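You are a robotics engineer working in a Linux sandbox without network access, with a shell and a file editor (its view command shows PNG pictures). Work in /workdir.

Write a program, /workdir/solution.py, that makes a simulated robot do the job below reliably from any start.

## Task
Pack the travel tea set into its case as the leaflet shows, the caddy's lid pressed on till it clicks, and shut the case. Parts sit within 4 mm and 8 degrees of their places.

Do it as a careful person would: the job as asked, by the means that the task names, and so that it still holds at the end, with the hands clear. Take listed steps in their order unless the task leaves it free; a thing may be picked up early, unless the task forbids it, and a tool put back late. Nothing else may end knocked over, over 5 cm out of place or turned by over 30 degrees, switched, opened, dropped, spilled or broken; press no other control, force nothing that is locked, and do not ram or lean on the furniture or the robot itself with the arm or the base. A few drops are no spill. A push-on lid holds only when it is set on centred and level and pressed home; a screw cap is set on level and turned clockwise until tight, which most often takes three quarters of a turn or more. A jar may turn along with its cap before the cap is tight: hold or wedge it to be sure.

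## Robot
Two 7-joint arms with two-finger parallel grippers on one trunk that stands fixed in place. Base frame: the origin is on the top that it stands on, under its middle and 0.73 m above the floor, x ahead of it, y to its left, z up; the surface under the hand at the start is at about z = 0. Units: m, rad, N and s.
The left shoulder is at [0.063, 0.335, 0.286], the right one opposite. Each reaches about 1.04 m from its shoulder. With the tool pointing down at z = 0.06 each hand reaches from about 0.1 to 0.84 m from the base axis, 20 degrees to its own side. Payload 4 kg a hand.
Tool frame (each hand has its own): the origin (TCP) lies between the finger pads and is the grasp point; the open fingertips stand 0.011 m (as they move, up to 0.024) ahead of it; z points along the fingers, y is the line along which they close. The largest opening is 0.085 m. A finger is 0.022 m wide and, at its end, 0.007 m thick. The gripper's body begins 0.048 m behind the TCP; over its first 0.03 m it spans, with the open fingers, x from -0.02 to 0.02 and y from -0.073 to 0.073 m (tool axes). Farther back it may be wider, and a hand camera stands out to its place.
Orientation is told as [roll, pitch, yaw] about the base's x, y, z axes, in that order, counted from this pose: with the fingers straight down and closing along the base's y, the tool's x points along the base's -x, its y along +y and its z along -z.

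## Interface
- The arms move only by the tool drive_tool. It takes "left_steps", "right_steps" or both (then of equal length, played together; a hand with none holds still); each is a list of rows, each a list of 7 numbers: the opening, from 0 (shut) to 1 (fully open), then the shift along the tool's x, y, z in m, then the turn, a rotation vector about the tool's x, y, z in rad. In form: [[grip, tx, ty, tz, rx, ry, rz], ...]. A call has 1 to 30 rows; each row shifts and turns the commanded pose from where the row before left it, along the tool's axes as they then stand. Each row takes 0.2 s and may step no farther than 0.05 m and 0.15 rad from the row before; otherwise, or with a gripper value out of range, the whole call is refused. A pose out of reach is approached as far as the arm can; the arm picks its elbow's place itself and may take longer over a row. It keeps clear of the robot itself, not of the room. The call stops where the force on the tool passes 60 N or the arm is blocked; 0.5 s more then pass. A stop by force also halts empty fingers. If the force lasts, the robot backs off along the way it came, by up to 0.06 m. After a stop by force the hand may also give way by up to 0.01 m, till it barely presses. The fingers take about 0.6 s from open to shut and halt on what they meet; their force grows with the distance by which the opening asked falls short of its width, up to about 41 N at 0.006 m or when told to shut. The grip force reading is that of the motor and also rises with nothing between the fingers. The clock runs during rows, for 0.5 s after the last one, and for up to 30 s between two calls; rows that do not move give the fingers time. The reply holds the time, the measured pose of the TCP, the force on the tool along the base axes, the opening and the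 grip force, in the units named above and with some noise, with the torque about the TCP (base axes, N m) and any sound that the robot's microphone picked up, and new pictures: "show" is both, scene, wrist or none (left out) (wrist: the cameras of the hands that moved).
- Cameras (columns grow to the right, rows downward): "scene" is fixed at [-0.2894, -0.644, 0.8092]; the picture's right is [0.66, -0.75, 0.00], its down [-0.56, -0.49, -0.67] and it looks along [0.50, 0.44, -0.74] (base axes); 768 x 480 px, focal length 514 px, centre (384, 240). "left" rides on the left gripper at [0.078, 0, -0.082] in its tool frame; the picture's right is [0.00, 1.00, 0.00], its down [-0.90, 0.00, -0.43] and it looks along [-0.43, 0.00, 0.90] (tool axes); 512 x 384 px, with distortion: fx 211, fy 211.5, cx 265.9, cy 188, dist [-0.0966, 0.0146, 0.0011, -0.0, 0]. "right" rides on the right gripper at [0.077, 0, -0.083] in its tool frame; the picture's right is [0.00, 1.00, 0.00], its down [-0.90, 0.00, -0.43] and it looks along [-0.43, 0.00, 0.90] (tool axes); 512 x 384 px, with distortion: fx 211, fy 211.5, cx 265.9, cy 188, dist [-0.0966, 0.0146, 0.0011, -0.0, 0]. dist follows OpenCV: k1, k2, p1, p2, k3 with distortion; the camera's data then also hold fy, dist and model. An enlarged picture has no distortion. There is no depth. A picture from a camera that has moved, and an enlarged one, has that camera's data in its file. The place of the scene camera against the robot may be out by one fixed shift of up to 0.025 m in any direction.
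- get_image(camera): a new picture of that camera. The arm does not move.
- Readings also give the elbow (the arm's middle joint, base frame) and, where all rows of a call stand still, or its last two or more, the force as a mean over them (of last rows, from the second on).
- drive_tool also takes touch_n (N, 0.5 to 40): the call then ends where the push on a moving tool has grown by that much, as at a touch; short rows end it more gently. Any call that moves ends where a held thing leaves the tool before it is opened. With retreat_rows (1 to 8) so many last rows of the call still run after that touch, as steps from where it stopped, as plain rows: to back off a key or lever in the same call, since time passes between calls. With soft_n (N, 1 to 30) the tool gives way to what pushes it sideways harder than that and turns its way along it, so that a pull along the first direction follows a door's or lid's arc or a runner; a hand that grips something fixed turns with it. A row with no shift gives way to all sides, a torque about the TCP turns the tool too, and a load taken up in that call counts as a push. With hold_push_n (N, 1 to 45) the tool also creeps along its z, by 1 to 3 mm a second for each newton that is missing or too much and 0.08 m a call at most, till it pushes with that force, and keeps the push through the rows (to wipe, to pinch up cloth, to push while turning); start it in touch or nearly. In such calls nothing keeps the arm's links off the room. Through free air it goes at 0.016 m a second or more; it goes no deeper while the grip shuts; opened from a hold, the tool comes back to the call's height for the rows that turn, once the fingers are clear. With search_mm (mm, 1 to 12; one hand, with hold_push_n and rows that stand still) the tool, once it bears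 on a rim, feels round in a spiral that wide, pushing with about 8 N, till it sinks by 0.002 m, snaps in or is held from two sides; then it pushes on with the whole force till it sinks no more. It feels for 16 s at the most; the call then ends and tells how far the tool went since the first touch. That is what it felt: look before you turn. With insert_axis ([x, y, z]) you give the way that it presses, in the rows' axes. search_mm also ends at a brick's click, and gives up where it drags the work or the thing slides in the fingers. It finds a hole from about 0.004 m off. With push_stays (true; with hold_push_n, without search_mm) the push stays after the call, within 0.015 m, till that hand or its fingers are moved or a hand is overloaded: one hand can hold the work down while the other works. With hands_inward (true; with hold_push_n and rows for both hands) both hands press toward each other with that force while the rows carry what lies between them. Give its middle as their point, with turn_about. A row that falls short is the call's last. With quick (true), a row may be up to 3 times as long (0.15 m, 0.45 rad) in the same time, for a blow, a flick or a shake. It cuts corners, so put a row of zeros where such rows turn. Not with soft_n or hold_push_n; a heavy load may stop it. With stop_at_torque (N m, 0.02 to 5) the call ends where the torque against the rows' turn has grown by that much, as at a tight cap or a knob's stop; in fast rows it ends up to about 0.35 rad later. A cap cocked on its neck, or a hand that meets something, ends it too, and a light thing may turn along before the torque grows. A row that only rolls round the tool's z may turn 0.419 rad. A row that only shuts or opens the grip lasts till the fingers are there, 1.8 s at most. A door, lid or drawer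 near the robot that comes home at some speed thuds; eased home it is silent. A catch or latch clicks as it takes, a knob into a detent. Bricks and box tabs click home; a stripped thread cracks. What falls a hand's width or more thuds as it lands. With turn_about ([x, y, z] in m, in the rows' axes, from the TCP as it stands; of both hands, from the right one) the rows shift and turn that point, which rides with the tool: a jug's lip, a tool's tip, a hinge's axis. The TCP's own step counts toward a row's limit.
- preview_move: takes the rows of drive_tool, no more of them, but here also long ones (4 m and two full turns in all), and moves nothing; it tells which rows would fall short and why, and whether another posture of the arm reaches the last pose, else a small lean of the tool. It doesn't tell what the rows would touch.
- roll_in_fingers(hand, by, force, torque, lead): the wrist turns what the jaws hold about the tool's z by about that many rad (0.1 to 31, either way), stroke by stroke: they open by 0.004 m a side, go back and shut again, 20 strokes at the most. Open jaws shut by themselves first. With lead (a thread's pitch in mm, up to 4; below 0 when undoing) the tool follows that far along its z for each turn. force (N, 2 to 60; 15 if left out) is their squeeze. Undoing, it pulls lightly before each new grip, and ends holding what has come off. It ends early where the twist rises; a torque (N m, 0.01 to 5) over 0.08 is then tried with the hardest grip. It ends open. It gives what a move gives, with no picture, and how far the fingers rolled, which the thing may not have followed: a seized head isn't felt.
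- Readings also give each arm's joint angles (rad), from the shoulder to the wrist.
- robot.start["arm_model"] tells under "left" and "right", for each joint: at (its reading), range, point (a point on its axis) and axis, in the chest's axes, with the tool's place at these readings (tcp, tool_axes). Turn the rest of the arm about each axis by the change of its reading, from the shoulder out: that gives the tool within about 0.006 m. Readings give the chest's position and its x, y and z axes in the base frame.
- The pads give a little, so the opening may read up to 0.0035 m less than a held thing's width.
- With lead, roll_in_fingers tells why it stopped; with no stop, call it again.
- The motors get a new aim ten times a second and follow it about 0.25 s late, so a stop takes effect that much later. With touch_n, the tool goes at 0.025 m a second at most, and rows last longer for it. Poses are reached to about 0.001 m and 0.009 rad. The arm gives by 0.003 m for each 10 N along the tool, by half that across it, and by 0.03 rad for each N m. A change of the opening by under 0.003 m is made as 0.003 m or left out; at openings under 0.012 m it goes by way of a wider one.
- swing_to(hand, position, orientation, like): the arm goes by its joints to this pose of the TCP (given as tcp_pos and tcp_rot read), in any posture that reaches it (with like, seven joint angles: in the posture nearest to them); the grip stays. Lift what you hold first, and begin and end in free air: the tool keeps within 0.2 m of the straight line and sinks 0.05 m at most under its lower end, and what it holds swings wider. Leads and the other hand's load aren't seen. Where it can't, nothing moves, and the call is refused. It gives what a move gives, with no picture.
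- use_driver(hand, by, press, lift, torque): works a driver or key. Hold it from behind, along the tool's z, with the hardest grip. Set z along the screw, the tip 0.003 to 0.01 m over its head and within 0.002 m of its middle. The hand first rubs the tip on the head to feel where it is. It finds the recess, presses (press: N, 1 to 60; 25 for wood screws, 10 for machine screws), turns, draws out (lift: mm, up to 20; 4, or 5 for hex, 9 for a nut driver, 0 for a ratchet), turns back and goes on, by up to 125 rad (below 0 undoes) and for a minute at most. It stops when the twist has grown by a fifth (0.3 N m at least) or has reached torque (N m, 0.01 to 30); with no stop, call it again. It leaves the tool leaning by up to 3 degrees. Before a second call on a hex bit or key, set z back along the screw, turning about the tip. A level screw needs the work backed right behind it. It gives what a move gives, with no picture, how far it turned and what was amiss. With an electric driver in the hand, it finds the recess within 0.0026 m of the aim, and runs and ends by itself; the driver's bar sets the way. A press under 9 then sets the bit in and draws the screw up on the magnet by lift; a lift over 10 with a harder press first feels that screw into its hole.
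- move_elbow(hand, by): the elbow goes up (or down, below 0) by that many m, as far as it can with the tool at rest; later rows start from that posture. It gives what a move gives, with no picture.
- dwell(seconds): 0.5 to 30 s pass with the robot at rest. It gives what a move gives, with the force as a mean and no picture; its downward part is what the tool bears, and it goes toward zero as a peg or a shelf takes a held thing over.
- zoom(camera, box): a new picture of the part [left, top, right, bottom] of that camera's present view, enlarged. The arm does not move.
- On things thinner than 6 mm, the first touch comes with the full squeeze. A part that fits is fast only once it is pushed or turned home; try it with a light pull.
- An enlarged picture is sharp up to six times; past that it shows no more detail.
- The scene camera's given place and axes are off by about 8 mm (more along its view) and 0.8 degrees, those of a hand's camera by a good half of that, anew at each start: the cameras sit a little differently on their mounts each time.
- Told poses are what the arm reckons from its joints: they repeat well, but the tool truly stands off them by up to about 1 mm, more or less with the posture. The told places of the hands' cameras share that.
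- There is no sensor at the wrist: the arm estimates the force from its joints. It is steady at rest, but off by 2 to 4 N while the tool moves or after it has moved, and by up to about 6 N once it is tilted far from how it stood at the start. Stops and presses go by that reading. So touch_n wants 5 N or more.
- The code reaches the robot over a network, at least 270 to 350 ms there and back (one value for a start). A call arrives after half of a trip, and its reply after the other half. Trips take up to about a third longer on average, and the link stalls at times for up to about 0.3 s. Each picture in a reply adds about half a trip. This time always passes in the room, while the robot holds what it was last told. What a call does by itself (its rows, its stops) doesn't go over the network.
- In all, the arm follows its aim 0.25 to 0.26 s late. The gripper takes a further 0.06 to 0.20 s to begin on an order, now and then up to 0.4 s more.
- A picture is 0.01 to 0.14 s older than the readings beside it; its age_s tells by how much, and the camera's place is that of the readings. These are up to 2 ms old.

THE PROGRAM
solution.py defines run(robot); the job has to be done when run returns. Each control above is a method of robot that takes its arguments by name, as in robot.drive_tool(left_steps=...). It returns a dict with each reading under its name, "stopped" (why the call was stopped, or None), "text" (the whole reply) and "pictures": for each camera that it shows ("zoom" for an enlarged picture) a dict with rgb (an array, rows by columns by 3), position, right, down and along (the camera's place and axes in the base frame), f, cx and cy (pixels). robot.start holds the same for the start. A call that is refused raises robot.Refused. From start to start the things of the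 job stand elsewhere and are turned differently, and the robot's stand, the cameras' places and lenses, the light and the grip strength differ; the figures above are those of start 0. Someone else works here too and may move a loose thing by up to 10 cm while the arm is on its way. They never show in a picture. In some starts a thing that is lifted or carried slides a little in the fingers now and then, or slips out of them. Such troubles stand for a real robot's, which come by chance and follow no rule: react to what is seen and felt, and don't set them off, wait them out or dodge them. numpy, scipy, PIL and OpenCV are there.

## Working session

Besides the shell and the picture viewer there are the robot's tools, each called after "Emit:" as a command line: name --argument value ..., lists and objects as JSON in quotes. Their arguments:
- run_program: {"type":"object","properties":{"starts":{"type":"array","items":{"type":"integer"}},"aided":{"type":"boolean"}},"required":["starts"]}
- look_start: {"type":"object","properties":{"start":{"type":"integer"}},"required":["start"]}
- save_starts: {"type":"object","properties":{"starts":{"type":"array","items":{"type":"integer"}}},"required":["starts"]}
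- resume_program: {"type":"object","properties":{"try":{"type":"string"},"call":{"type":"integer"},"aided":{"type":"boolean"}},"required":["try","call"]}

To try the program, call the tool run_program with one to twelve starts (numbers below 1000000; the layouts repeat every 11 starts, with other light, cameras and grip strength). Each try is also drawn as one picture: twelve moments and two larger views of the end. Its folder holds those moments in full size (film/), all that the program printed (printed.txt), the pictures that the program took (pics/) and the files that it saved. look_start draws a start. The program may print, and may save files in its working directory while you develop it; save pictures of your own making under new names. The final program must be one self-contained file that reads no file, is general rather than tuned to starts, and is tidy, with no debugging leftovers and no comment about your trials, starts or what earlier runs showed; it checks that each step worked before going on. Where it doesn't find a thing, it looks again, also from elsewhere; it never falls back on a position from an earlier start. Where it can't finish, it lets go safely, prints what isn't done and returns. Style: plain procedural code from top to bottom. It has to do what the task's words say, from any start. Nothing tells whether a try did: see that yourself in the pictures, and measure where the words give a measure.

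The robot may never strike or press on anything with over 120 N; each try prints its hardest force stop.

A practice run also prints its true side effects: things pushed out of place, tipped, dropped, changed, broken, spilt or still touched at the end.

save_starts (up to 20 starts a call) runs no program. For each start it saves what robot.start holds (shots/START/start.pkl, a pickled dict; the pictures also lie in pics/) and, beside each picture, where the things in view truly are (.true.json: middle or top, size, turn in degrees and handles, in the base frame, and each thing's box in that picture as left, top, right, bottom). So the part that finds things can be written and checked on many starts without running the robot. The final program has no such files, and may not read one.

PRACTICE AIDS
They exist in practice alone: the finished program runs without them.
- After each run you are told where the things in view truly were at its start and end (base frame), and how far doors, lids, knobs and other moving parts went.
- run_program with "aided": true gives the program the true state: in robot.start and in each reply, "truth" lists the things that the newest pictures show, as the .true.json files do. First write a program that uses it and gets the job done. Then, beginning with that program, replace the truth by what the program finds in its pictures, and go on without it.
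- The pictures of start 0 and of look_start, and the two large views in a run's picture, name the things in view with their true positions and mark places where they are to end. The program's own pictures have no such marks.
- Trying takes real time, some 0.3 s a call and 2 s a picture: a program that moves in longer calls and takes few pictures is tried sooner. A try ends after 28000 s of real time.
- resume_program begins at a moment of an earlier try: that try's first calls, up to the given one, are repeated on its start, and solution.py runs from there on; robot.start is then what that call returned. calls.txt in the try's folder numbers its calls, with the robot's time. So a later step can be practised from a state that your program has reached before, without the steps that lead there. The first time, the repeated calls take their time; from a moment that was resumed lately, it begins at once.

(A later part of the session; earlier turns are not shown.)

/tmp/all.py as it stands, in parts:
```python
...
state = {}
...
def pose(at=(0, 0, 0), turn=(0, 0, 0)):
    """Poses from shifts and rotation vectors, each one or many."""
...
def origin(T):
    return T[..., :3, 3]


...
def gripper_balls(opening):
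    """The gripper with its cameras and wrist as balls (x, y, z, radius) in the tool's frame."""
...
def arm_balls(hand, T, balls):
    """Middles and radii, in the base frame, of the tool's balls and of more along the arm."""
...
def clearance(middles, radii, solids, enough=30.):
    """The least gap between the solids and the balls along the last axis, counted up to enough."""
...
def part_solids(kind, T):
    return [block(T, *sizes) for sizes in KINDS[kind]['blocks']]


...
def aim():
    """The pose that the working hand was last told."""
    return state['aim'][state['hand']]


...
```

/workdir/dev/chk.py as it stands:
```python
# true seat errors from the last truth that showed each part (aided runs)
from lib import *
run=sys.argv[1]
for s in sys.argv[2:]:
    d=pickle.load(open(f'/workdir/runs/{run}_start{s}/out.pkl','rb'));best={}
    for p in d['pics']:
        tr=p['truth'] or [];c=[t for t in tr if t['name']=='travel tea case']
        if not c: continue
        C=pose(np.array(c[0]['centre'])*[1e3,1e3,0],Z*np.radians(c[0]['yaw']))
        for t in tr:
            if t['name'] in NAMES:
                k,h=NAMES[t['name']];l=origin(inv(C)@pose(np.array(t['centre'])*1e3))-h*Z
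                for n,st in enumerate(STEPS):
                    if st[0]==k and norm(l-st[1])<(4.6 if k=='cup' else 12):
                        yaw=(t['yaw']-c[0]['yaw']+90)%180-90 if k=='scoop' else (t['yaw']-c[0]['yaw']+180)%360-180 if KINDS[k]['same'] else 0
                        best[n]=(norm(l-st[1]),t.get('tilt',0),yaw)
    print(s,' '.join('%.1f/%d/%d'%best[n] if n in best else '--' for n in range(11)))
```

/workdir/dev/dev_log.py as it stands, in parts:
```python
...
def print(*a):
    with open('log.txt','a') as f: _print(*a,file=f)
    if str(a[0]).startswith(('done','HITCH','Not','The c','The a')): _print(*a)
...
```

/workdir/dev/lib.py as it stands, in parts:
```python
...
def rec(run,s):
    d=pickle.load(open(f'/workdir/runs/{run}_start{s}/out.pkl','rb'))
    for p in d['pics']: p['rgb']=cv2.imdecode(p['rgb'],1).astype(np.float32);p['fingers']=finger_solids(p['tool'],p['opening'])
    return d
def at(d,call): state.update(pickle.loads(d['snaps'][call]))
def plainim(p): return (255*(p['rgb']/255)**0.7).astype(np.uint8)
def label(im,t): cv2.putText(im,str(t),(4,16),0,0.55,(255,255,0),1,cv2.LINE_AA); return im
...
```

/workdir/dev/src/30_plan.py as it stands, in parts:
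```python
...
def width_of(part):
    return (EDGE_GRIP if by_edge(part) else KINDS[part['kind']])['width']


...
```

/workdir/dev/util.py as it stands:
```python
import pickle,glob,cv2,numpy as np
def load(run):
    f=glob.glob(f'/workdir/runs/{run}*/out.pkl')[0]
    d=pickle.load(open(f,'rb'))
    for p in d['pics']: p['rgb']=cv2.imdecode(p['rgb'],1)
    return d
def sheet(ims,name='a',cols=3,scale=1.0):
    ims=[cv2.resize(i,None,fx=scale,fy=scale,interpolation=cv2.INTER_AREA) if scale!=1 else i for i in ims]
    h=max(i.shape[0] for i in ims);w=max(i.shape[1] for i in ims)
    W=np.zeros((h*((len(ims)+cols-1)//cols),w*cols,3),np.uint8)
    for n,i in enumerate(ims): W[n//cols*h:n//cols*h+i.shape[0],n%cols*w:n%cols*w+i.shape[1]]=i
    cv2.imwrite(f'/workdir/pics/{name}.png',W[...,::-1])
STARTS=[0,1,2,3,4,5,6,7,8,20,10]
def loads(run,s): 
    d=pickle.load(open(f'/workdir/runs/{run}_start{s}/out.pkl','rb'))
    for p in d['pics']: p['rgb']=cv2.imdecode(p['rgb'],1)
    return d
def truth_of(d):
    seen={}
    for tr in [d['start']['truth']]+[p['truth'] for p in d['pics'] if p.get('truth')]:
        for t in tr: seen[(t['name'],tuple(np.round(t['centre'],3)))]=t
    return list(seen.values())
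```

Emit:
run_program --starts '[111,112,113,114,115,116,117,118,119,120,121]' --aided true

```text
start 111: the program ran to its end; ended at 776 s after 413 calls; force stops 0; side effects: none; picture: runs/030_start111/film.png
truly, at the start (base frame, m): travel tea case middle [0.236, -0.112, 0.015], turned 177.0 degrees; little clay pot middle [0.378, 0.175, 0.032], turned -54.0 degrees; infuser basket middle [0.388, 0.349, 0.024], turned 136.0 degrees; clay pot lid middle [0.285, 0.128, 0.012], turned -72.0 degrees; glass tea pitcher middle [0.363, -0.29, 0.039], turned -90.0 degrees; small tea caddy middle [0.181, -0.351, 0.036], turned 154.0 degrees; small clay cup middle [0.219, 0.354, 0.024], turned -155.0 degrees; small clay cup middle [0.177, 0.114, 0.016], turned -15.0 degrees; small clay cup middle [0.195, -0.28, 0.024], turned -90.0 degrees; small clay cup middle [0.278, -0.28, 0.024], turned -90.0 degrees; bamboo tea scoop middle [0.231, -0.442, 0.016], turned -9.0 degrees; caddy lid middle [0.364, -0.419, 0.016], turned -89.0 degrees; tea set leaflet middle [0.557, 0.262, 0.133], turned -87.0 degrees; travel tea case lid middle [0.23, -0.248, 0.093], turned to 108.0 degrees (shut 0.0, open 108.0); first tea set board middle [0.283, 0.26, 0.004], turned -90.0 degrees; second tea set board middle [0.283, -0.35, 0.004], turned -90.0 degrees
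truly, at the end (base frame, m): travel tea case middle [0.237, -0.11, 0.015], turned 177.0 degrees; little clay pot middle [0.306, -0.139, 0.032], turned 177.0 degrees; infuser basket middle [0.307, -0.14, 0.041], turned 43.0 degrees; clay pot lid middle [0.306, -0.139, 0.062], turned -60.0 degrees; glass tea pitcher middle [0.21, -0.137, 0.039], turned 177.0 degrees; small clay cup middle [0.252, -0.069, 0.024], turned -38.0 degrees; small clay cup middle [0.33, -0.073, 0.024], turned -47.0 degrees
truly, parts that move: travel tea case lid turns from 0 (shut) to 108 (open) degrees: 108 at the start, -0 to 108 on the way, -0 at the end
done 11 None True t 776.0 calls 413 pics 108

start 112: the program ran to its end; ended at 858 s after 451 calls; force stops 0; side effects: none; picture: runs/030_start112/film.png
truly, at the start (base frame, m): travel tea case middle [0.309, -0.123, 0.015], turned -163.0 degrees; little clay pot middle [0.381, 0.195, 0.032], turned -18.0 degrees; infuser basket middle [0.407, 0.301, 0.024], turned -147.0 degrees; clay pot lid middle [0.276, 0.191, 0.02], turned -59.0 degrees; glass tea pitcher middle [0.413, -0.34, 0.039], turned -90.0 degrees; small tea caddy middle [0.4, -0.418, 0.036], turned 175.0 degrees; small clay cup middle [0.291, 0.305, 0.024], turned -124.0 degrees; small clay cup middle [0.233, 0.087, 0.02], turned -19.0 degrees; small clay cup middle [0.245, -0.33, 0.024], turned -90.0 degrees; small clay cup middle [0.334, -0.306, 0.024], turned 15.0 degrees; bamboo tea scoop middle [0.201, -0.425, 0.013], turned -110.0 degrees; caddy lid middle [0.327, -0.492, 0.016], turned 51.0 degrees; travel tea case lid middle [0.349, -0.253, 0.093], turned to 108.0 degrees (shut 0.0, open 108.0); first tea set board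 middle [0.337, 0.211, 0.004], turned -88.0 degrees; second tea set board middle [0.333, -0.4, 0.004], turned -90.0 degrees; tea set leaflet middle [0.613, 0.278, 0.133], turned -87.0 degrees
truly, at the end (base frame, m): travel tea case middle [0.31, -0.125, 0.015], turned -163.0 degrees; little clay pot middle [0.385, -0.129, 0.032], turned -163.0 degrees; infuser basket middle [0.387, -0.128, 0.041], turned 171.0 degrees; clay pot lid middle [0.386, -0.128, 0.062], turned -24.0 degrees; small clay cup middle [0.383, -0.059, 0.024], turned -153.0 degrees; small clay cup middle [0.311, -0.081, 0.024], turned -31.0 degrees
truly, parts that move: travel tea case lid turns from 0 (shut) to 108 (open) degrees: 108 at the start, -0 to 108 on the way, -0 at the end
done 11 None True t 858.1 calls 451 pics 109

start 113: the program ran to its end; ended at 832 s after 439 calls; force stops 0; side effects: none; picture: runs/030_start113/film.png
truly, at the start (base frame, m): travel tea case middle [0.263, -0.236, 0.015], turned -88.0 degrees; little clay pot middle [0.169, 0.093, 0.032], turned -175.0 degrees; infuser basket middle [0.363, 0.227, 0.02], turned -169.0 degrees; clay pot lid middle [0.281, -0.037, 0.012], turned 166.0 degrees; small tea caddy middle [0.394, -0.531, 0.036], turned -101.0 degrees; small clay cup middle [0.257, 0.213, 0.024], turned 152.0 degrees; small clay cup middle [0.375, -0.037, 0.016], turned -157.0 degrees; small clay cup middle [0.195, -0.489, 0.024], turned 138.0 degrees; small clay cup middle [0.28, -0.469, 0.024], turned -56.0 degrees; bamboo tea scoop middle [0.287, -0.614, 0.014], turned 96.0 degrees; caddy lid middle [0.155, -0.578, 0.014], turned 126.0 degrees; travel tea case lid middle [0.398, -0.232, 0.093], turned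 to 108.0 degrees (shut 0.0, open 108.0); tea set leaflet middle [0.551, 0.041, 0.133], turned -87.0 degrees; second tea set board middle [0.283, -0.5, 0.004], turned -90.0 degrees; first tea set board middle [0.283, 0.11, 0.004], turned -90.0 degrees
truly, at the end (base frame, m): travel tea case middle [0.261, -0.232, 0.015], turned -88.0 degrees; infuser basket middle [0.286, -0.161, 0.041], turned -29.0 degrees; clay pot lid middle [0.287, -0.161, 0.062], turned 153.0 degrees; small tea caddy middle [0.292, -0.326, 0.036], turned -81.0 degrees; small clay cup middle [0.217, -0.143, 0.024], turned 153.0 degrees; small clay cup middle [0.217, -0.142, 0.034], turned 161.0 degrees; small clay cup middle [0.219, -0.22, 0.024], turned 5.0 degrees; second tea set board middle [0.283, -0.5, 0.004], turned -90.0 degrees
truly, parts that move: travel tea case lid turns from 0 (shut) to 108 (open) degrees: 108 at the start, -0 to 108 on the way, -0 at the end
done 11 None True t 832.1 calls 439 pics 112

start 114: the program ran to its end; ended at 817 s after 428 calls; force stops 0; side effects: none; picture: runs/030_start114/film.png
truly, at the start (base frame, m): travel tea case middle [0.291, -0.235, 0.015], turned -87.0 degrees; little clay pot middle [0.423, 0.125, 0.032], turned -104.0 degrees; infuser basket middle [0.46, 0.217, 0.024], turned -3.0 degrees; clay pot lid middle [0.248, 0.014, 0.02], turned -148.0 degrees; glass tea pitcher middle [0.428, -0.417, 0.039], turned 162.0 degrees; small tea caddy middle [0.397, -0.619, 0.033], turned 103.0 degrees; small clay cup middle [0.246, 0.142, 0.024], turned 144.0 degrees; small clay cup middle [0.341, -0.036, 0.016], turned -83.0 degrees; small clay cup middle [0.245, -0.43, 0.024], turned -90.0 degrees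; small clay cup middle [0.314, -0.449, 0.024], turned 176.0 degrees; bamboo tea scoop middle [0.214, -0.596, 0.016], turned -71.0 degrees; caddy lid middle [0.289, -0.574, 0.016], turned 92.0 degrees; second tea set board middle [0.333, -0.5, 0.004], turned -90.0 degrees; travel tea case lid middle [0.426, -0.228, 0.093], turned to 108.0 degrees (shut 0.0, open 108.0); tea set leaflet middle [0.605, 0.176, 0.133], turned -87.0 degrees; first tea set board middle [0.352, 0.114, 0.004], turned -88.0 degrees
truly, at the end (base frame, m): travel tea case middle [0.287, -0.235, 0.015], turned -87.0 degrees; little clay pot middle [0.309, -0.162, 0.032], turned -87.0 degrees; infuser basket middle [0.308, -0.161, 0.041], turned -58.0 degrees; small clay cup middle [0.244, -0.222, 0.024], turned -109.0 degrees; small clay cup middle [0.24, -0.146, 0.034], turned -120.0 degrees; second tea set board middle [0.333, -0.5, 0.004], turned -90.0 degrees
truly, parts that move: travel tea case lid turns from 0 (shut) to 108 (open) degrees: 108 at the start, -0 to 108 on the way, -0 at the end
HITCH #160 the pitcher could not be gripped
done 11 None True t 816.7 calls 428 pics 109

start 115: the program ran to its end; ended at 766 s after 403 calls; force stops 0; side effects: none; picture: runs/030_start115/film.png
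truly, at the start (base frame, m): travel tea case middle [0.253, -0.17, 0.015], turned -179.0 degrees; little clay pot middle [0.214, 0.024, 0.032], turned -71.0 degrees; infuser basket middle [0.332, 0.197, 0.024], turned 136.0 degrees; clay pot lid middle [0.316, -0.037, 0.012], turned -36.0 degrees; glass tea pitcher middle [0.313, -0.44, 0.039], turned -90.0 degrees; small tea caddy middle [0.365, -0.53, 0.033], turned 167.0 degrees; small clay cup middle [0.158, 0.157, 0.024], turned 93.0 degrees; small clay cup middle [0.111, -0.017, 0.016], turned 124.0 degrees; small clay cup middle [0.145, -0.43, 0.024], turned -90.0 degrees; small clay cup middle [0.228, -0.43, 0.024], turned -90.0 degrees; bamboo tea scoop middle [0.213, -0.518, 0.016], turned 15.0 degrees; caddy lid middle [0.286, -0.604, 0.016], turned 34.0 degrees; tea set leaflet middle [0.491, 0.097, 0.133], turned -92.0 degrees; travel tea case lid middle [0.256, -0.305, 0.093], turned to 108.0 degrees (shut 0.0, open 108.0); second tea set board middle [0.233, -0.5, 0.004], turned -90.0 degrees; first tea set board middle [0.233, 0.11, 0.004], turned -90.0 degrees
truly, at the end (base frame, m): travel tea case middle [0.251, -0.171, 0.015], turned -179.0 degrees; little clay pot middle [0.323, -0.197, 0.032], turned -179.0 degrees; infuser basket middle [0.324, -0.196, 0.041], turned 105.0 degrees; clay pot lid middle [0.324, -0.196, 0.062], turned -66.0 degrees; small tea caddy middle [0.158, -0.201, 0.036], turned -12.0 degrees; second tea set board middle [0.233, -0.5, 0.004], turned -90.0 degrees
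truly, parts that move: travel tea case lid turns from 0 (shut) to 108 (open) degrees: 108 at the start, -0 to 108 on the way, -0 at the end
done 11 None True t 765.4 calls 403 pics 109

start 116: the program ran to its end; ended at 832 s after 431 calls; force stops 0; side effects: none; picture: runs/030_start116/film.png
truly, at the start (base frame, m): travel tea case middle [0.277, -0.19, 0.015], turned 172.0 degrees; little clay pot middle [0.271, 0.181, 0.032], turned 91.0 degrees; infuser basket middle [0.415, 0.262, 0.02], turned 175.0 degrees; clay pot lid middle [0.281, 0.011, 0.012], turned 114.0 degrees; glass tea pitcher middle [0.363, -0.39, 0.039], turned -90.0 degrees; small tea caddy middle [0.281, -0.465, 0.036], turned 94.0 degrees; small clay cup middle [0.333, 0.277, 0.021], turned -85.0 degrees; small clay cup middle [0.198, 0.086, 0.024], turned 4.0 degrees; small clay cup middle [0.199, -0.359, 0.024], turned -107.0 degrees; small clay cup middle [0.278, -0.38, 0.024], turned -90.0 degrees; bamboo tea scoop middle [0.174, -0.46, 0.016], turned -163.0 degrees; caddy lid middle [0.278, -0.536, 0.016], turned 59.0 degrees; tea set leaflet middle [0.545, 0.182, 0.133], turned -90.0 degrees; travel tea case lid middle [0.259, -0.324, 0.093], turned to 108.0 degrees (shut 0.0, open 108.0); first tea set board middle [0.283, 0.16, 0.004], turned -90.0 degrees; second tea set board middle [0.283, -0.45, 0.004], turned -90.0 degrees
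truly, at the end (base frame, m): travel tea case middle [0.278, -0.19, 0.015], turned 172.0 degrees; little clay pot middle [0.345, -0.225, 0.032], turned 172.0 degrees; infuser basket middle [0.346, -0.225, 0.041], turned 110.0 degrees; clay pot lid middle [0.346, -0.225, 0.062], turned 106.0 degrees; small clay cup middle [0.297, -0.151, 0.024], turned 75.0 degrees; second tea set board middle [0.283, -0.45, 0.004], turned -90.0 degrees
truly, parts that move: travel tea case lid turns from 0 (shut) to 108 (open) degrees: 108 at the start, -0 to 108 on the way, -0 at the end
done 11 None True t 831.3 calls 431 pics 111

start 117: the program ran to its end; ended at 825 s after 435 calls; force stops 0; side effects: none; picture: runs/030_start117/film.png
truly, at the start (base frame, m): travel tea case middle [0.32, -0.122, 0.015], turned -168.0 degrees; little clay pot middle [0.409, 0.14, 0.032], turned 90.0 degrees; infuser basket middle [0.449, 0.31, 0.024], turned -171.0 degrees; clay pot lid middle [0.328, 0.22, 0.02], turned -90.0 degrees; glass tea pitcher middle [0.418, -0.358, 0.039], turned -23.0 degrees; small tea caddy middle [0.343, -0.422, 0.036], turned 79.0 degrees; small clay cup middle [0.372, 0.324, 0.021], turned 28.0 degrees; small clay cup middle [0.235, 0.199, 0.024], turned -164.0 degrees; small clay cup middle [0.245, -0.33, 0.024], turned -90.0 degrees; small clay cup middle [0.33, -0.349, 0.024], turned -100.0 degrees; bamboo tea scoop middle [0.271, -0.496, 0.016], turned 88.0 degrees; caddy lid middle [0.34, -0.503, 0.016], turned 66.0 degrees; travel tea case lid middle [0.349, -0.255, 0.093], turned to 108.0 degrees (shut 0.0, open 108.0); tea set leaflet middle [0.616, 0.193, 0.133], turned -87.0 degrees; first tea set board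 middle [0.333, 0.21, 0.004], turned -90.0 degrees; second tea set board middle [0.333, -0.4, 0.004], turned -90.0 degrees
truly, at the end (base frame, m): travel tea case middle [0.32, -0.123, 0.015], turned -168.0 degrees; little clay pot middle [0.395, -0.134, 0.032], turned -168.0 degrees; infuser basket middle [0.396, -0.133, 0.041], turned 169.0 degrees; clay pot lid middle [0.396, -0.133, 0.062], turned -75.0 degrees; small clay cup middle [0.399, -0.063, 0.034], turned -119.0 degrees; small clay cup middle [0.4, -0.063, 0.024], turned 165.0 degrees
truly, parts that move: travel tea case lid turns from 0 (shut) to 108 (open) degrees: 108 at the start, -0 to 108 on the way, -0 at the end
done 11 None True t 824.4 calls 435 pics 110

start 118: the program ran to its end; ended at 1036 s after 524 calls; force stops 0; side effects: none; picture: runs/030_start118/film.png
truly, at the start (base frame, m): travel tea case middle [0.471, -0.329, 0.015], turned 110.0 degrees; little clay pot middle [0.308, -0.028, 0.024], turned 161.0 degrees; infuser basket middle [0.244, 0.2, 0.024], turned -90.0 degrees; clay pot lid middle [0.148, 0.124, 0.02], turned -16.0 degrees; glass tea pitcher middle [0.324, -0.519, 0.039], turned -146.0 degrees; small tea caddy middle [0.318, -0.737, 0.028], turned 84.0 degrees; small clay cup middle [0.113, 0.224, 0.016], turned 129.0 degrees; small clay cup middle [0.182, 0.004, 0.024], turned -21.0 degrees; small clay cup middle [0.155, -0.472, 0.024], turned -94.0 degrees; small clay cup middle [0.26, -0.5, 0.024], turned -178.0 degrees; bamboo tea scoop middle [0.116, -0.678, 0.008], turned 148.0 degrees; caddy lid middle [0.222, -0.624, 0.016], turned -139.0 degrees; travel tea case lid middle [0.343, -0.376, 0.093], turned to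 108.0 degrees (shut 0.0, open 108.0); tea set leaflet middle [0.5, 0.171, 0.133], turned -89.0 degrees; second tea set board middle [0.245, -0.569, 0.004], turned -96.0 degrees
truly, at the end (base frame, m): travel tea case middle [0.471, -0.329, 0.015], turned 110.0 degrees; little clay pot middle [0.471, -0.405, 0.032], turned 110.0 degrees; second tea set board middle [0.245, -0.565, 0.004], turned -94.0 degrees
truly, parts that move: travel tea case lid turns from 0 (shut) to 108 (open) degrees: 108 at the start, -0 to 108 on the way, -0 at the end
HITCH #191 a part slipped out of the fingers
done 11 None True t 1036.3 calls 524 pics 138

start 119: the program ran to its end; ended at 772 s after 422 calls; force stops 0; side effects: none; picture: runs/030_start119/film.png
truly, at the start (base frame, m): travel tea case middle [0.282, -0.137, 0.015], turned -92.0 degrees; little clay pot middle [0.409, 0.235, 0.032], turned 174.0 degrees; infuser basket middle [0.461, 0.329, 0.021], turned -70.0 degrees; clay pot lid middle [0.217, 0.067, 0.012], turned -53.0 degrees; glass tea pitcher middle [0.422, -0.341, 0.039], turned -86.0 degrees; small tea caddy middle [0.433, -0.491, 0.036], turned 169.0 degrees; small clay cup middle [0.271, 0.328, 0.021], turned -76.0 degrees; small clay cup middle [0.249, 0.225, 0.024], turned 141.0 degrees; small clay cup middle [0.254, -0.343, 0.024], turned -86.0 degrees; small clay cup middle [0.349, -0.357, 0.024], turned 146.0 degrees; bamboo tea scoop middle [0.266, -0.49, 0.016], turned -93.0 degrees; caddy lid middle [0.354, -0.468, 0.016], turned -64.0 degrees; second tea set board middle [0.346, -0.407, 0.004], turned -86.0 degrees; travel tea case lid middle [0.418, -0.142, 0.093], turned to 108.0 degrees (shut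 0.0, open 108.0); tea set leaflet middle [0.625, 0.256, 0.133], turned -92.0 degrees; first tea set board middle [0.337, 0.214, 0.004], turned -89.0 degrees
truly, at the end (base frame, m): travel tea case middle [0.283, -0.136, 0.015], turned -92.0 degrees; little clay pot middle [0.312, -0.066, 0.032], turned -92.0 degrees; infuser basket middle [0.313, -0.064, 0.041], turned 162.0 degrees; clay pot lid middle [0.313, -0.064, 0.062], turned -70.0 degrees; small clay cup middle [0.242, -0.121, 0.034], turned -97.0 degrees; small clay cup middle [0.245, -0.044, 0.024], turned 123.0 degrees; small clay cup middle [0.245, -0.043, 0.034], turned -105.0 degrees; small clay cup middle [0.242, -0.12, 0.024], turned -159.0 degrees
truly, parts that move: travel tea case lid turns from 0 (shut) to 108 (open) degrees: 108 at the start, -0 to 108 on the way, -0 at the end
HITCH #164 a part slipped out of the fingers
done 11 None True t 771.6 calls 422 pics 104

start 120: the program ran to its end; ended at 746 s after 395 calls; force stops 0; side effects: none; picture: runs/030_start120/film.png
truly, at the start (base frame, m): travel tea case middle [0.282, -0.237, 0.015], turned -82.0 degrees; little clay pot middle [0.277, -0.032, 0.024], turned 96.0 degrees; infuser basket middle [0.436, 0.156, 0.024], turned -134.0 degrees; clay pot lid middle [0.416, 0.004, 0.02], turned 124.0 degrees; glass tea pitcher middle [0.413, -0.44, 0.039], turned -90.0 degrees; small tea caddy middle [0.31, -0.595, 0.036], turned -123.0 degrees; small clay cup middle [0.267, 0.145, 0.024], turned -16.0 degrees; small clay cup middle [0.241, 0.068, 0.024], turned 96.0 degrees; small clay cup middle [0.328, -0.43, 0.024], turned -90.0 degrees; caddy lid middle [0.431, -0.573, 0.016], turned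 172.0 degrees; travel tea case lid middle [0.416, -0.219, 0.093], turned to 108.0 degrees (shut 0.0, open 108.0); first tea set board middle [0.341, 0.107, 0.004], turned -92.0 degrees; tea set leaflet middle [0.61, 0.13, 0.133], turned -90.0 degrees; second tea set board middle [0.333, -0.5, 0.004], turned -90.0 degrees
truly, at the end (base frame, m): travel tea case middle [0.277, -0.236, 0.015], turned -82.0 degrees; little clay pot middle [0.294, -0.161, 0.032], turned -83.0 degrees; infuser basket middle [0.295, -0.161, 0.041], turned 38.0 degrees; clay pot lid middle [0.295, -0.161, 0.062], turned 118.0 degrees; glass tea pitcher middle [0.309, -0.257, 0.039], turned -82.0 degrees; small clay cup middle [0.223, -0.151, 0.024], turned -28.0 degrees; small clay cup middle [0.234, -0.227, 0.024], turned 55.0 degrees; small clay cup middle [0.223, -0.152, 0.034], turned -20.0 degrees; caddy lid middle [0.317, -0.325, 0.06], turned -165.0 degrees; second tea set board middle [0.333, -0.5, 0.004], turned -90.0 degrees
truly, parts that move: travel tea case lid turns from 0 (shut) to 108 (open) degrees: 108 at the start, -0 to 108 on the way, -0 at the end
done 11 None True t 745.5 calls 395 pics 105

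start 121: the program ran to its end; ended at 946 s after 501 calls; force stops 0; side effects: none; picture: runs/030_start121/film.png
truly, at the start (base frame, m): travel tea case middle [0.215, -0.223, 0.015], turned -89.0 degrees; little clay pot middle [0.243, -0.021, 0.026], turned -72.0 degrees; infuser basket middle [0.236, 0.199, 0.024], turned 61.0 degrees; clay pot lid middle [0.224, 0.098, 0.02], turned 51.0 degrees; glass tea pitcher middle [0.317, -0.427, 0.039], turned -33.0 degrees; small tea caddy middle [0.351, -0.539, 0.036], turned 72.0 degrees; small clay cup middle [0.126, 0.178, 0.024], turned 92.0 degrees; small clay cup middle [0.136, 0.087, 0.024], turned 168.0 degrees; small clay cup middle [0.157, -0.458, 0.024], turned -19.0 degrees; small clay cup middle [0.228, -0.43, 0.024], turned -90.0 degrees; bamboo tea scoop middle [0.104, -0.551, 0.013], turned 69.0 degrees; caddy lid middle [0.231, -0.585, 0.016], turned -130.0 degrees; travel tea case lid middle [0.351, -0.222, 0.093], turned to 108.0 degrees (shut 0.0, open 108.0); tea set leaflet middle [0.487, 0.171, 0.133], turned -90.0 degrees; first tea set board middle [0.233, 0.11, 0.004], turned -90.0 degrees; second tea set board middle [0.233, -0.5, 0.004], turned -90.0 degrees
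truly, at the end (base frame, m): travel tea case middle [0.216, -0.224, 0.015], turned -89.0 degrees; little clay pot middle [0.242, -0.153, 0.032], turned -89.0 degrees; infuser basket middle [0.243, -0.153, 0.041], turned 30.0 degrees; clay pot lid middle [0.243, -0.154, 0.062], turned -9.0 degrees; glass tea pitcher middle [0.244, -0.25, 0.039], turned -89.0 degrees; small clay cup middle [0.173, -0.134, 0.024], turned -176.0 degrees; small clay cup middle [0.172, -0.134, 0.034], turned -60.0 degrees; second tea set board middle [0.233, -0.5, 0.004], turned -90.0 degrees
truly, parts that move: travel tea case lid turns from 0 (shut) to 108 (open) degrees: 108 at the start, -0 to 108 on the way, -0 at the end
HITCH #440 the pitcher does not seem to sit in its place
done 11 None True t 945.7 calls 501 pics 122
```

```bash
cd /workdir/dev; python chk.py 030 111 112 113 114 115 116 117 118 119 120 121; grep -B14 -A26 HITCH ../runs/030_start121/log.txt | cut -c1-150; grep -c ASIDE ../runs/030_start*/log.txt | tr '\n' ' '; grep -A45 HITCH ../runs/030_start118/log.txt | grep -v "^Hitch\|SWUNG TO\|UNWIND" | cut -c1-130
```

```text
111 2.2/0/0 1.0/0/0 2.2/0/0 0.4/0/0 0.8/0/0 0.8/0/0 0.6/0/0 1.4/0/0 1.2/0/0 1.5/0/0 0.9/0/0
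112 1.9/0/0 1.2/0/0 1.4/0/0 0.5/0/0 0.9/0/0 0.9/0/0 1.2/0/0 0.4/0/0 1.4/0/0 1.3/0/0 0.8/0/0
113 2.2/0/-2 2.5/0/0 3.1/0/0 1.4/0/-1 1.3/0/0 1.3/0/0 0.9/0/0 0.8/0/0 1.6/0/0 1.0/0/0 2.0/0/0
114 1.0/0/0 1.7/0/0 2.1/0/0 0.4/0/-1 0.9/0/0 0.9/0/0 1.2/0/0 1.2/0/0 1.4/0/0 1.4/0/0 1.1/0/0
115 1.2/0/0 0.6/0/0 0.3/0/0 1.0/0/0 0.5/0/0 0.5/0/0 0.5/0/0 0.5/0/0 0.9/0/0 0.9/0/0 1.0/0/0
116 1.6/0/0 1.3/0/0 1.2/0/0 0.9/0/1 0.1/0/0 0.1/0/0 1.5/0/0 0.9/0/0 1.1/0/0 1.2/0/0 1.6/0/1
117 1.3/0/0 1.0/0/0 0.8/0/0 0.5/0/0 0.6/0/0 0.6/0/0 0.6/0/0 1.4/0/0 1.1/0/0 1.4/0/0 0.6/0/0
118 1.1/0/0 1.1/0/0 1.1/0/0 0.5/0/0 0.4/0/0 0.4/0/0 0.6/0/0 1.0/0/0 0.9/0/0 1.3/0/0 1.6/0/0
119 1.4/0/0 1.4/0/0 1.3/0/0 1.0/0/0 0.8/0/0 0.8/0/0 0.6/0/0 0.4/0/0 1.6/0/0 1.0/0/0 1.4/0/0
120 1.1/0/-1 2.0/0/0 1.9/0/0 0.7/0/0 1.3/0/0 1.3/0/0 1.4/0/0 0.8/0/0 0.8/0/0 0.8/0/0 1.0/0/0
121 2.0/0/0 2.6/0/0 3.3/0/0 1.1/0/0 1.2/0/0 1.2/0/0 0.5/0/0 0.5/0/0 1.1/0/0 1.3/0/0 1.0/0/0
   load scoop #414 pic [99] [-0.4 -0.   0.2] [-1.   3.7  0.1] score 0.81 shown 1.00
   case case #415 pic [99, 100] [0.5 0.2 0.3] [0.  0.1 0.2] score 0.73 shown 0.24
LOWER #421 scoop drop 0.0 left 1.7 False [-0.1 -0.7  1.8] [-1.7 -3.4  6.7]
   measure scoop #425 pic [101] [-0.1  0.9  0.1] [0.2 0.3 0.2] score 0.75 shown 0.65
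SEATED scoop [-0.1  0.8  0.1] [0.2 0.3 0.2]
   case case #435 pic [102] [-0.4  1.4 -0.3] [-0.  -0.   0.1] score 0.83 shown 0.94
   measure pot lid #436 pic [103] [ 0.9  1.  -1. ] [ 1.1  1.4 -0. ] score 0.75 shown 1.00
SEATED pot lid [ 1.2  0.8 -1. ] [1.1 1.4 0. ]
   measure pitcher #437 pic [104] [-1.  -0.3  0.3] [-0.2 -0.  -6.8] score 0.85 shown 1.00
SEATED pitcher [-1.1 -0.2  0.3] [-0.2 -0.  -7.3]
   case case #439 pic [105] [-0.1 -0.1  0.2] [-0.  0. -0.] score 0.85 shown 0.89
   measure pitcher #440 pic [104] [-0.9 -0.2  0.1] [-0.1 -0.  -6.8] score 0.85 shown 1.00
SEATED pitcher [-1.  -0.1  0.1] [-0.1 -0.  -7.3]
Hitch: the pitcher does not seem to sit in its place
HITCH #440 the pitcher does not seem to sit in its place
SEATED pitcher [-1.  -0.1  0.1] [-0.1 -0.  -7.3]
FETCH pitcher left 1.8 0 0
   again pitcher #443 pic [107] [-0.5 -0.3 -0.2] [-0.1  0.3 -0.3] score 0.77 shown 1.00
SEATED pitcher [-1.3 -0.3 -0.2] [-0.2  0.2 -7.5]
   measure pitcher #446 pic [108] [0.4 0.3 0.4] [ 0.1 -0.2 -0. ] score 0.88 shown 0.88
   load pitcher #451 pic [109] [-0.1 -0.2  0.2] [ 0.  0. -0.] score 0.83 shown 1.00
   case case #452 pic [109, 110] [-0.4 -0.3  0.1] [ 0.2 -0.   0. ] score 0.77 shown 0.60
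LOWER #458 pitcher drop 0.0 left 0.9 False [-0.3 -0.1  0.9] [ 1.1  0.9 -0.9]
   measure pitcher #462 pic [111] [ 0.  -0.4 -0.4] [-0.3  0.4 -0.1] score 0.87 shown 0.88
SEATED pitcher [ 0.2 -0.2 -0.4] [-0.3  0.4 -0.1]
   case case #464 pic [112] [ 0.2  0.3 -0.2] [-0.2  0.   0. ] score 0.79 shown 0.93
   measure pot lid #465 pic [113] [ 1.6  1.1 -1.8] [-1.1 -0.6  0.1] score 0.73 shown 1.00
SEATED pot lid [ 1.5  1.3 -1.8] [-1.1 -0.6  0. ]
   measure pitcher #466 pic [114] [ 0.7 -1.2  0.4] [-0.6 -0.3 -0.1] score 0.87 shown 0.86
SEATED pitcher [ 0.5 -0.9  0.4] [-0.6 -0.3 -0.1]
   measure caddy lid #467 pic [115] [-0.7  0.5  1.4] [-0. -0.  0.] score 0.93 shown 1.00
SEATED caddy lid [-0.7  0.5  1.4] [-0. -0. -0.]
   measure cup #468 pic [116] [-0.1  1.   1.1] [ 0.3 -0.1 -0.1] score 0.84 shown 0.75
SEATED cup [-0.1  0.9  1.1] [ 0.3 -0.1 -0. ]
   measure cup #469 pic [117] [-0.5 -0.3  1. ] [-0.  -0.5 -0. ] score 0.87 shown 0.82
SEATED cup [-0.7 -0.3  1. ] [-0.  -0.5 -0. ]
   measure scoop #470 pic [118] [-1.1 -0.1  1.9] [1.  0.2 0.3] score 0.82 shown 1.00
SEATED scoop [-1.1 -0.2  1.9] [1.  0.2 0.3]
SWING left 21
   lid lid #473 pic [119] [ 0.1  0.2 -0.6] [-0.3 -0.1 -0. ] score 0.68 shown 1.00
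SWUNG True [ 0.6  1.7 -0.3] 0.0324 []
../runs/030_start111/log.txt:1 ../runs/030_start112/log.txt:1 ../runs/030_start113/log.txt:0 ../runs/030_start114/log.txt:0 ../runs/030_start115/log.txt:0 ../runs/030_start116/log.txt:1 ../runs/030_start117/log.txt:0 ../runs/030_start118/log.txt:5 ../runs/030_start119/log.txt:0 ../runs/030_start120/log.txt:0 ../runs/030_start121/log.txt:2 HITCH #191 a part slipped out of the fingers
VIEW right [ 454. -479.  452.] [ 440. -560.   30.] 74 ['pitcher']
   measure cup #193 pic [63] [0.5 1.2 0.1] [ 0.3  1.1 -2.2] score 0.56 shown 0.80
   found? pitcher #194 pic [64] [ 461.8 -561.    24. ] [-11.2  89.6 -25.3] score 0.60 shown 0.37
FETCH pitcher right 30.3 8 88
   again pitcher #197 pic [65] [-1.3 -0.7 -0.4] [ -0.3   0.5 -64.7] score 0.55 shown 1.00
FETCH pitcher right 32.4 3 88
   again pitcher #199 pic [66] [ 0.4 -0.1 -0. ] [-0.1 -0.2  0.2] score 0.50 shown 1.00
   measure pitcher #202 pic [67] [ 0.  -0.2  0.2] [ 0.   0.  -0.4] score 0.70 shown 1.00
   load pitcher #206 pic [68] [-1.1  0.2  0.2] [ 0.1 -0.1  0.2] score 0.73 shown 1.00
ASIDE 1000.0 [ 320.   -560.     33.36] 90.0 2.0325117301425784
   load pitcher #208 pic [69] [ 1.2  0.1 -1.2] [-0.1 -0.2 -0.6] score 0.76 shown 1.00
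FETCH pitcher right 32.0 2 88
   again pitcher #215 pic [70] [-3.1 -0.3 -0.1] [-0.   0.1 -5.7] score 0.76 shown 1.00
   measure pitcher #218 pic [71] [ 0.4  0.1 -0.2] [ 0.  -0.2 -0.2] score 0.76 shown 1.00
   load pitcher #222 pic [72] [-0.2  0.3  0. ] [-0.1  0.3 -0.4] score 0.75 shown 1.00
ASIDE 1000.0 [ 320.   -560.     33.36] 90.0 1.94860222739674
   load pitcher #224 pic [73] [-0.3 -0.8  0.4] [-0. -0. -0.] score 0.78 shown 1.00
FETCH pitcher right 32.3 10 80
   again pitcher #231 pic [74] [-2.5  0.8 -0.8] [ 0.  -0.1 -6. ] score 0.78 shown 1.00
   measure pitcher #234 pic [75] [ 0.1 -0.2  0.3] [-0.   0.  -0.1] score 0.75 shown 1.00
   load pitcher #238 pic [76] [0.  0.6 0.1] [-0.1  0.2  0.7] score 0.77 shown 1.00
ASIDE 1000.0 [ 320.   -560.     33.32] 90.0 9.951676428562124
   load pitcher #240 pic [77] [ 0.1 -0.2  0.1] [ 0.1 -0.3 -0.2] score 0.77 shown 1.00
FETCH pitcher right 32.5 15 88
   again pitcher #247 pic [78] [ 2.6 -0.1 -0.1] [0.1 0.4 6.4] score 0.69 shown 1.00
   measure pitcher #250 pic [79] [ 0.3  0.2 -0.1] [ 0.1 -0.1  0.2] score 0.76 shown 1.00
   load pitcher #254 pic [80] [0.5 0.3 0.1] [-0.1 -0.   0.4] score 0.79 shown 1.00
ASIDE 1000.0 [ 320.   -560.     33.36] 90.0 2.061900837774282
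   load pitcher #256 pic [81] [0.1 0.4 0.4] [0.1 0.1 0.6] score 0.76 shown 1.00
FETCH pitcher right 34.2 31 80
   again pitcher #263 pic [82] [ 7.7 -2.3 -0.1] [-0.3 -0.9 18.7] score 0.63 shown 1.00
FETCH pitcher right 31.0 15 80
   again pitcher #265 pic [83] [ 0.  -0.3 -0.1] [-0.1  0.2  0.2] score 0.76 shown 1.00
   measure pitcher #268 pic [84] [-0.  -0.3  0.1] [-0.  -0.1  0.2] score 0.75 shown 1.00
   load pitcher #272 pic [85] [ 0.1 -0.3 -0.1] [-0.1 -0.1 -0.1] score 0.76 shown 1.00
ASIDE 9.8 [ 320.   -560.     33.34] 90.0 10.205367739121195
   load pitcher #274 pic [86] [ 1.7  1.2 -0. ] [ 1.6 -1.4  0. ] score 0.80 shown 1.00
FETCH pitcher right 11.3 67 24
   again pitcher #283 pic [87] [-0.6  0.5  0.3] [0.  0.  0.2] score 0.68 shown 1.00
   measure pitcher #286 pic [88] [ 0.9 -0.8 -2.4] [-0.4 -0.4 -0.2] score 0.78 shown 1.00
   load pitcher #292 pic [89] [-0.1 -0.5 -1.3] [-0.1 -0.6 -2.8] score 0.79 shown 1.00
   case case #293 pic [89, 90] [-0.2  0.3  0.2] [-0.   0.  -0.1] score 0.89 shown 0.54
LOWER #299 pitcher drop 0.0 left 1.0 False [ 0.6 -0.6  1. ] [ 1.7 -0.6  1.9]
   measure pitcher #303 pic [91] [-0.2 -0.5  0. ] [-0.4 -0.2  0.3] score 0.85 shown 0.84
SEATED pitcher [-0.3 -0.4  0. ] [-0.4 -0.2  0.4]
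```

```bash
cd /workdir/dev; cat > t43.py <<'E'
from lib import *
d=rec('030',121);last=None
for p in d['pics']:
    t=[(t['name'][:12],[round(1e3*x) for x in t['centre']],t.get('yaw')) for t in p['truth'] or [] if 'pitcher' in t['name'] or t['name']=='travel tea case']
    if t!=last and p['call']>180 and len(t)==2: print(p['id'],p['call'],t);last=t
E
python t43.py; grep "FETCH\|LOWER\|ASIDE\|SEATED pitcher" ../runs/030_start121/log.txt | cut -c1-110 | sed -n 8,32p
```

```text
54 184 [('travel tea c', [215, -223, 15], -89.0), ('glass tea pi', [317, -427, 39], 105.0)]
56 193 [('travel tea c', [215, -223, 15], -89.0), ('glass tea pi', [243, -247, 71], -95.0)]
58 204 [('travel tea c', [215, -223, 15], -89.0), ('glass tea pi', [244, -248, 39], -90.0)]
101 425 [('travel tea c', [216, -223, 15], -89.0), ('glass tea pi', [245, -248, 39], -97.0)]
109 451 [('travel tea c', [216, -223, 15], -89.0), ('glass tea pi', [244, -250, 74], -89.0)]
110 452 [('travel tea c', [216, -223, 15], -89.0), ('glass tea pi', [245, -249, 74], -89.0)]
111 462 [('travel tea c', [216, -223, 15], -89.0), ('glass tea pi', [244, -249, 39], -89.0)]
120 484 [('travel tea c', [216, -224, 15], -89.0), ('glass tea pi', [244, -250, 39], -89.0)]
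ASIDE 5.5 [ 315.81 -427.05    8.21] 0.0 7.780539480033435
FETCH pitcher right 2.6 24 24
LOWER #200 pitcher drop 0.0 left 0.5 False [-0.1  0.6  0.5] [ 1.6 -0.7  0.7]
SEATED pitcher [-0.9 -0.1 -0.1] [-0.3 -0.1 -0.2]
FETCH caddy right 5.7 40 40
LOWER #224 caddy drop 0.0 left 0.4 False [0.2 0.2 0.4] [2.3 1.8 1.3]
FETCH caddy lid right 4.4 15 16
LOWER #246 caddy lid drop 0.0 left 1.7 False [ 0.2 -0.4  1.7] [0.4 0.  2.5]
FETCH cup left 2.3 8 8
LOWER #282 cup drop 0.0 left 0.7 False [-0.   0.7  0.7] [1.3 2.2 0. ]
FETCH cup left 2.8 24 24
LOWER #306 cup drop 0.0 left 0.4 False [ 0.1 -0.3  0.3] [ 1.4  0.2 -1.3]
FETCH cup right 2.7 16 16
LOWER #335 cup drop 0.0 left 1.5 False [0.1 0.1 1.5] [ 1.6 -1.4  3.6]
FETCH cup right 2.9 24 24
LOWER #360 cup drop 0.0 left 2.3 False [-0.2  0.4  2.3] [1.3 0.3 7.6]
FETCH scoop right 19.1 25 16
ASIDE 8.7 [ 315.36 -426.81    8.6 ] 0.0 17.009985268982554
FETCH scoop right 8.2 40 40
LOWER #405 scoop drop 0.0 left 2.9 True [-0.2  0.   2.9] [ 1.5 -0.1 -0.1]
LOWER #407 scoop drop 0.0 left 2.8 False [-0.1 -0.1  2.8] [ 1.3 -0.4  5.5]
LOWER #421 scoop drop 0.0 left 1.7 False [-0.1 -0.7  1.8] [-1.7 -3.4  6.7]
SEATED pitcher [-1.1 -0.2  0.3] [-0.2 -0.  -7.3]
SEATED pitcher [-1.  -0.1  0.1] [-0.1 -0.  -7.3]
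SEATED pitcher [-1.  -0.1  0.1] [-0.1 -0.  -7.3]
```

```bash
cd /workdir/dev; cat > t43.py <<'E'
from lib import *
d=rec('030',121)
for c in range(204,426):
    at(d,c)
    if state['hand']!='right' and c>370: continue
    pit=[p for p in state['parts'] if p['kind']=='pitcher'][0];T=aim();op=state['grip'][state['hand']] or (width_of(state['load']) if state['load'] else 0)
    b=gripper_balls(op);m,r=arm_balls(state['hand'],T,b);g=clearance(m[:,None],r[:,None],part_solids('pitcher',pit['pose']))
    if g.min()<9: print(c,state['hand'],state['load'] and state['load']['kind'],g.min().round(1),b[g.argmin()] if g.argmin()<len(b) else 'arm', origin(inv(T)@pit['pose']@pose((-25,0,62))),origin(inv(T)@pit['pose']@pose((0,0,62))))
sheet([label(plainim(d['pics'][i]),d['pics'][i]['call']) for i in (96,97,100,101)],'a',2)
print([(p['id'],p['call']) for p in d['pics'][88:102]])
E
python t43.py
```

```text
405 right scoop 7.9 [  0.    29.   -26.99  15.  ] [ 40.16  70.55 -53.78] [ 20.88  70.39 -37.87]
406 right scoop 8.4 [  0.    29.   -26.99  15.  ] [ 41.44  70.55 -52.24] [ 22.16  70.4  -36.33]
407 right scoop 7.5 [  0.    29.   -26.99  15.  ] [ 38.88  70.54 -55.33] [ 19.59  70.38 -39.42]
421 right None 2.9 [  0.    33.   -27.66  15.  ] [ 33.76  71.41 -56.22] [ 15.55  71.28 -39.09]
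422 right None 2.9 [  0.    33.   -27.66  15.  ] [ 33.76  71.41 -56.22] [ 15.55  71.28 -39.09]
423 right None 6.4 [  0.    33.   -27.66  15.  ] [ 33.76  71.41 -36.22] [ 15.55  71.28 -19.09]
[(88, 354), (89, 364), (90, 371), (91, 374), (92, 378), (93, 381), (94, 388), (95, 391), (96, 398), (97, 399), (98, 412), (99, 414), (100, 415), (101, 425)]
```

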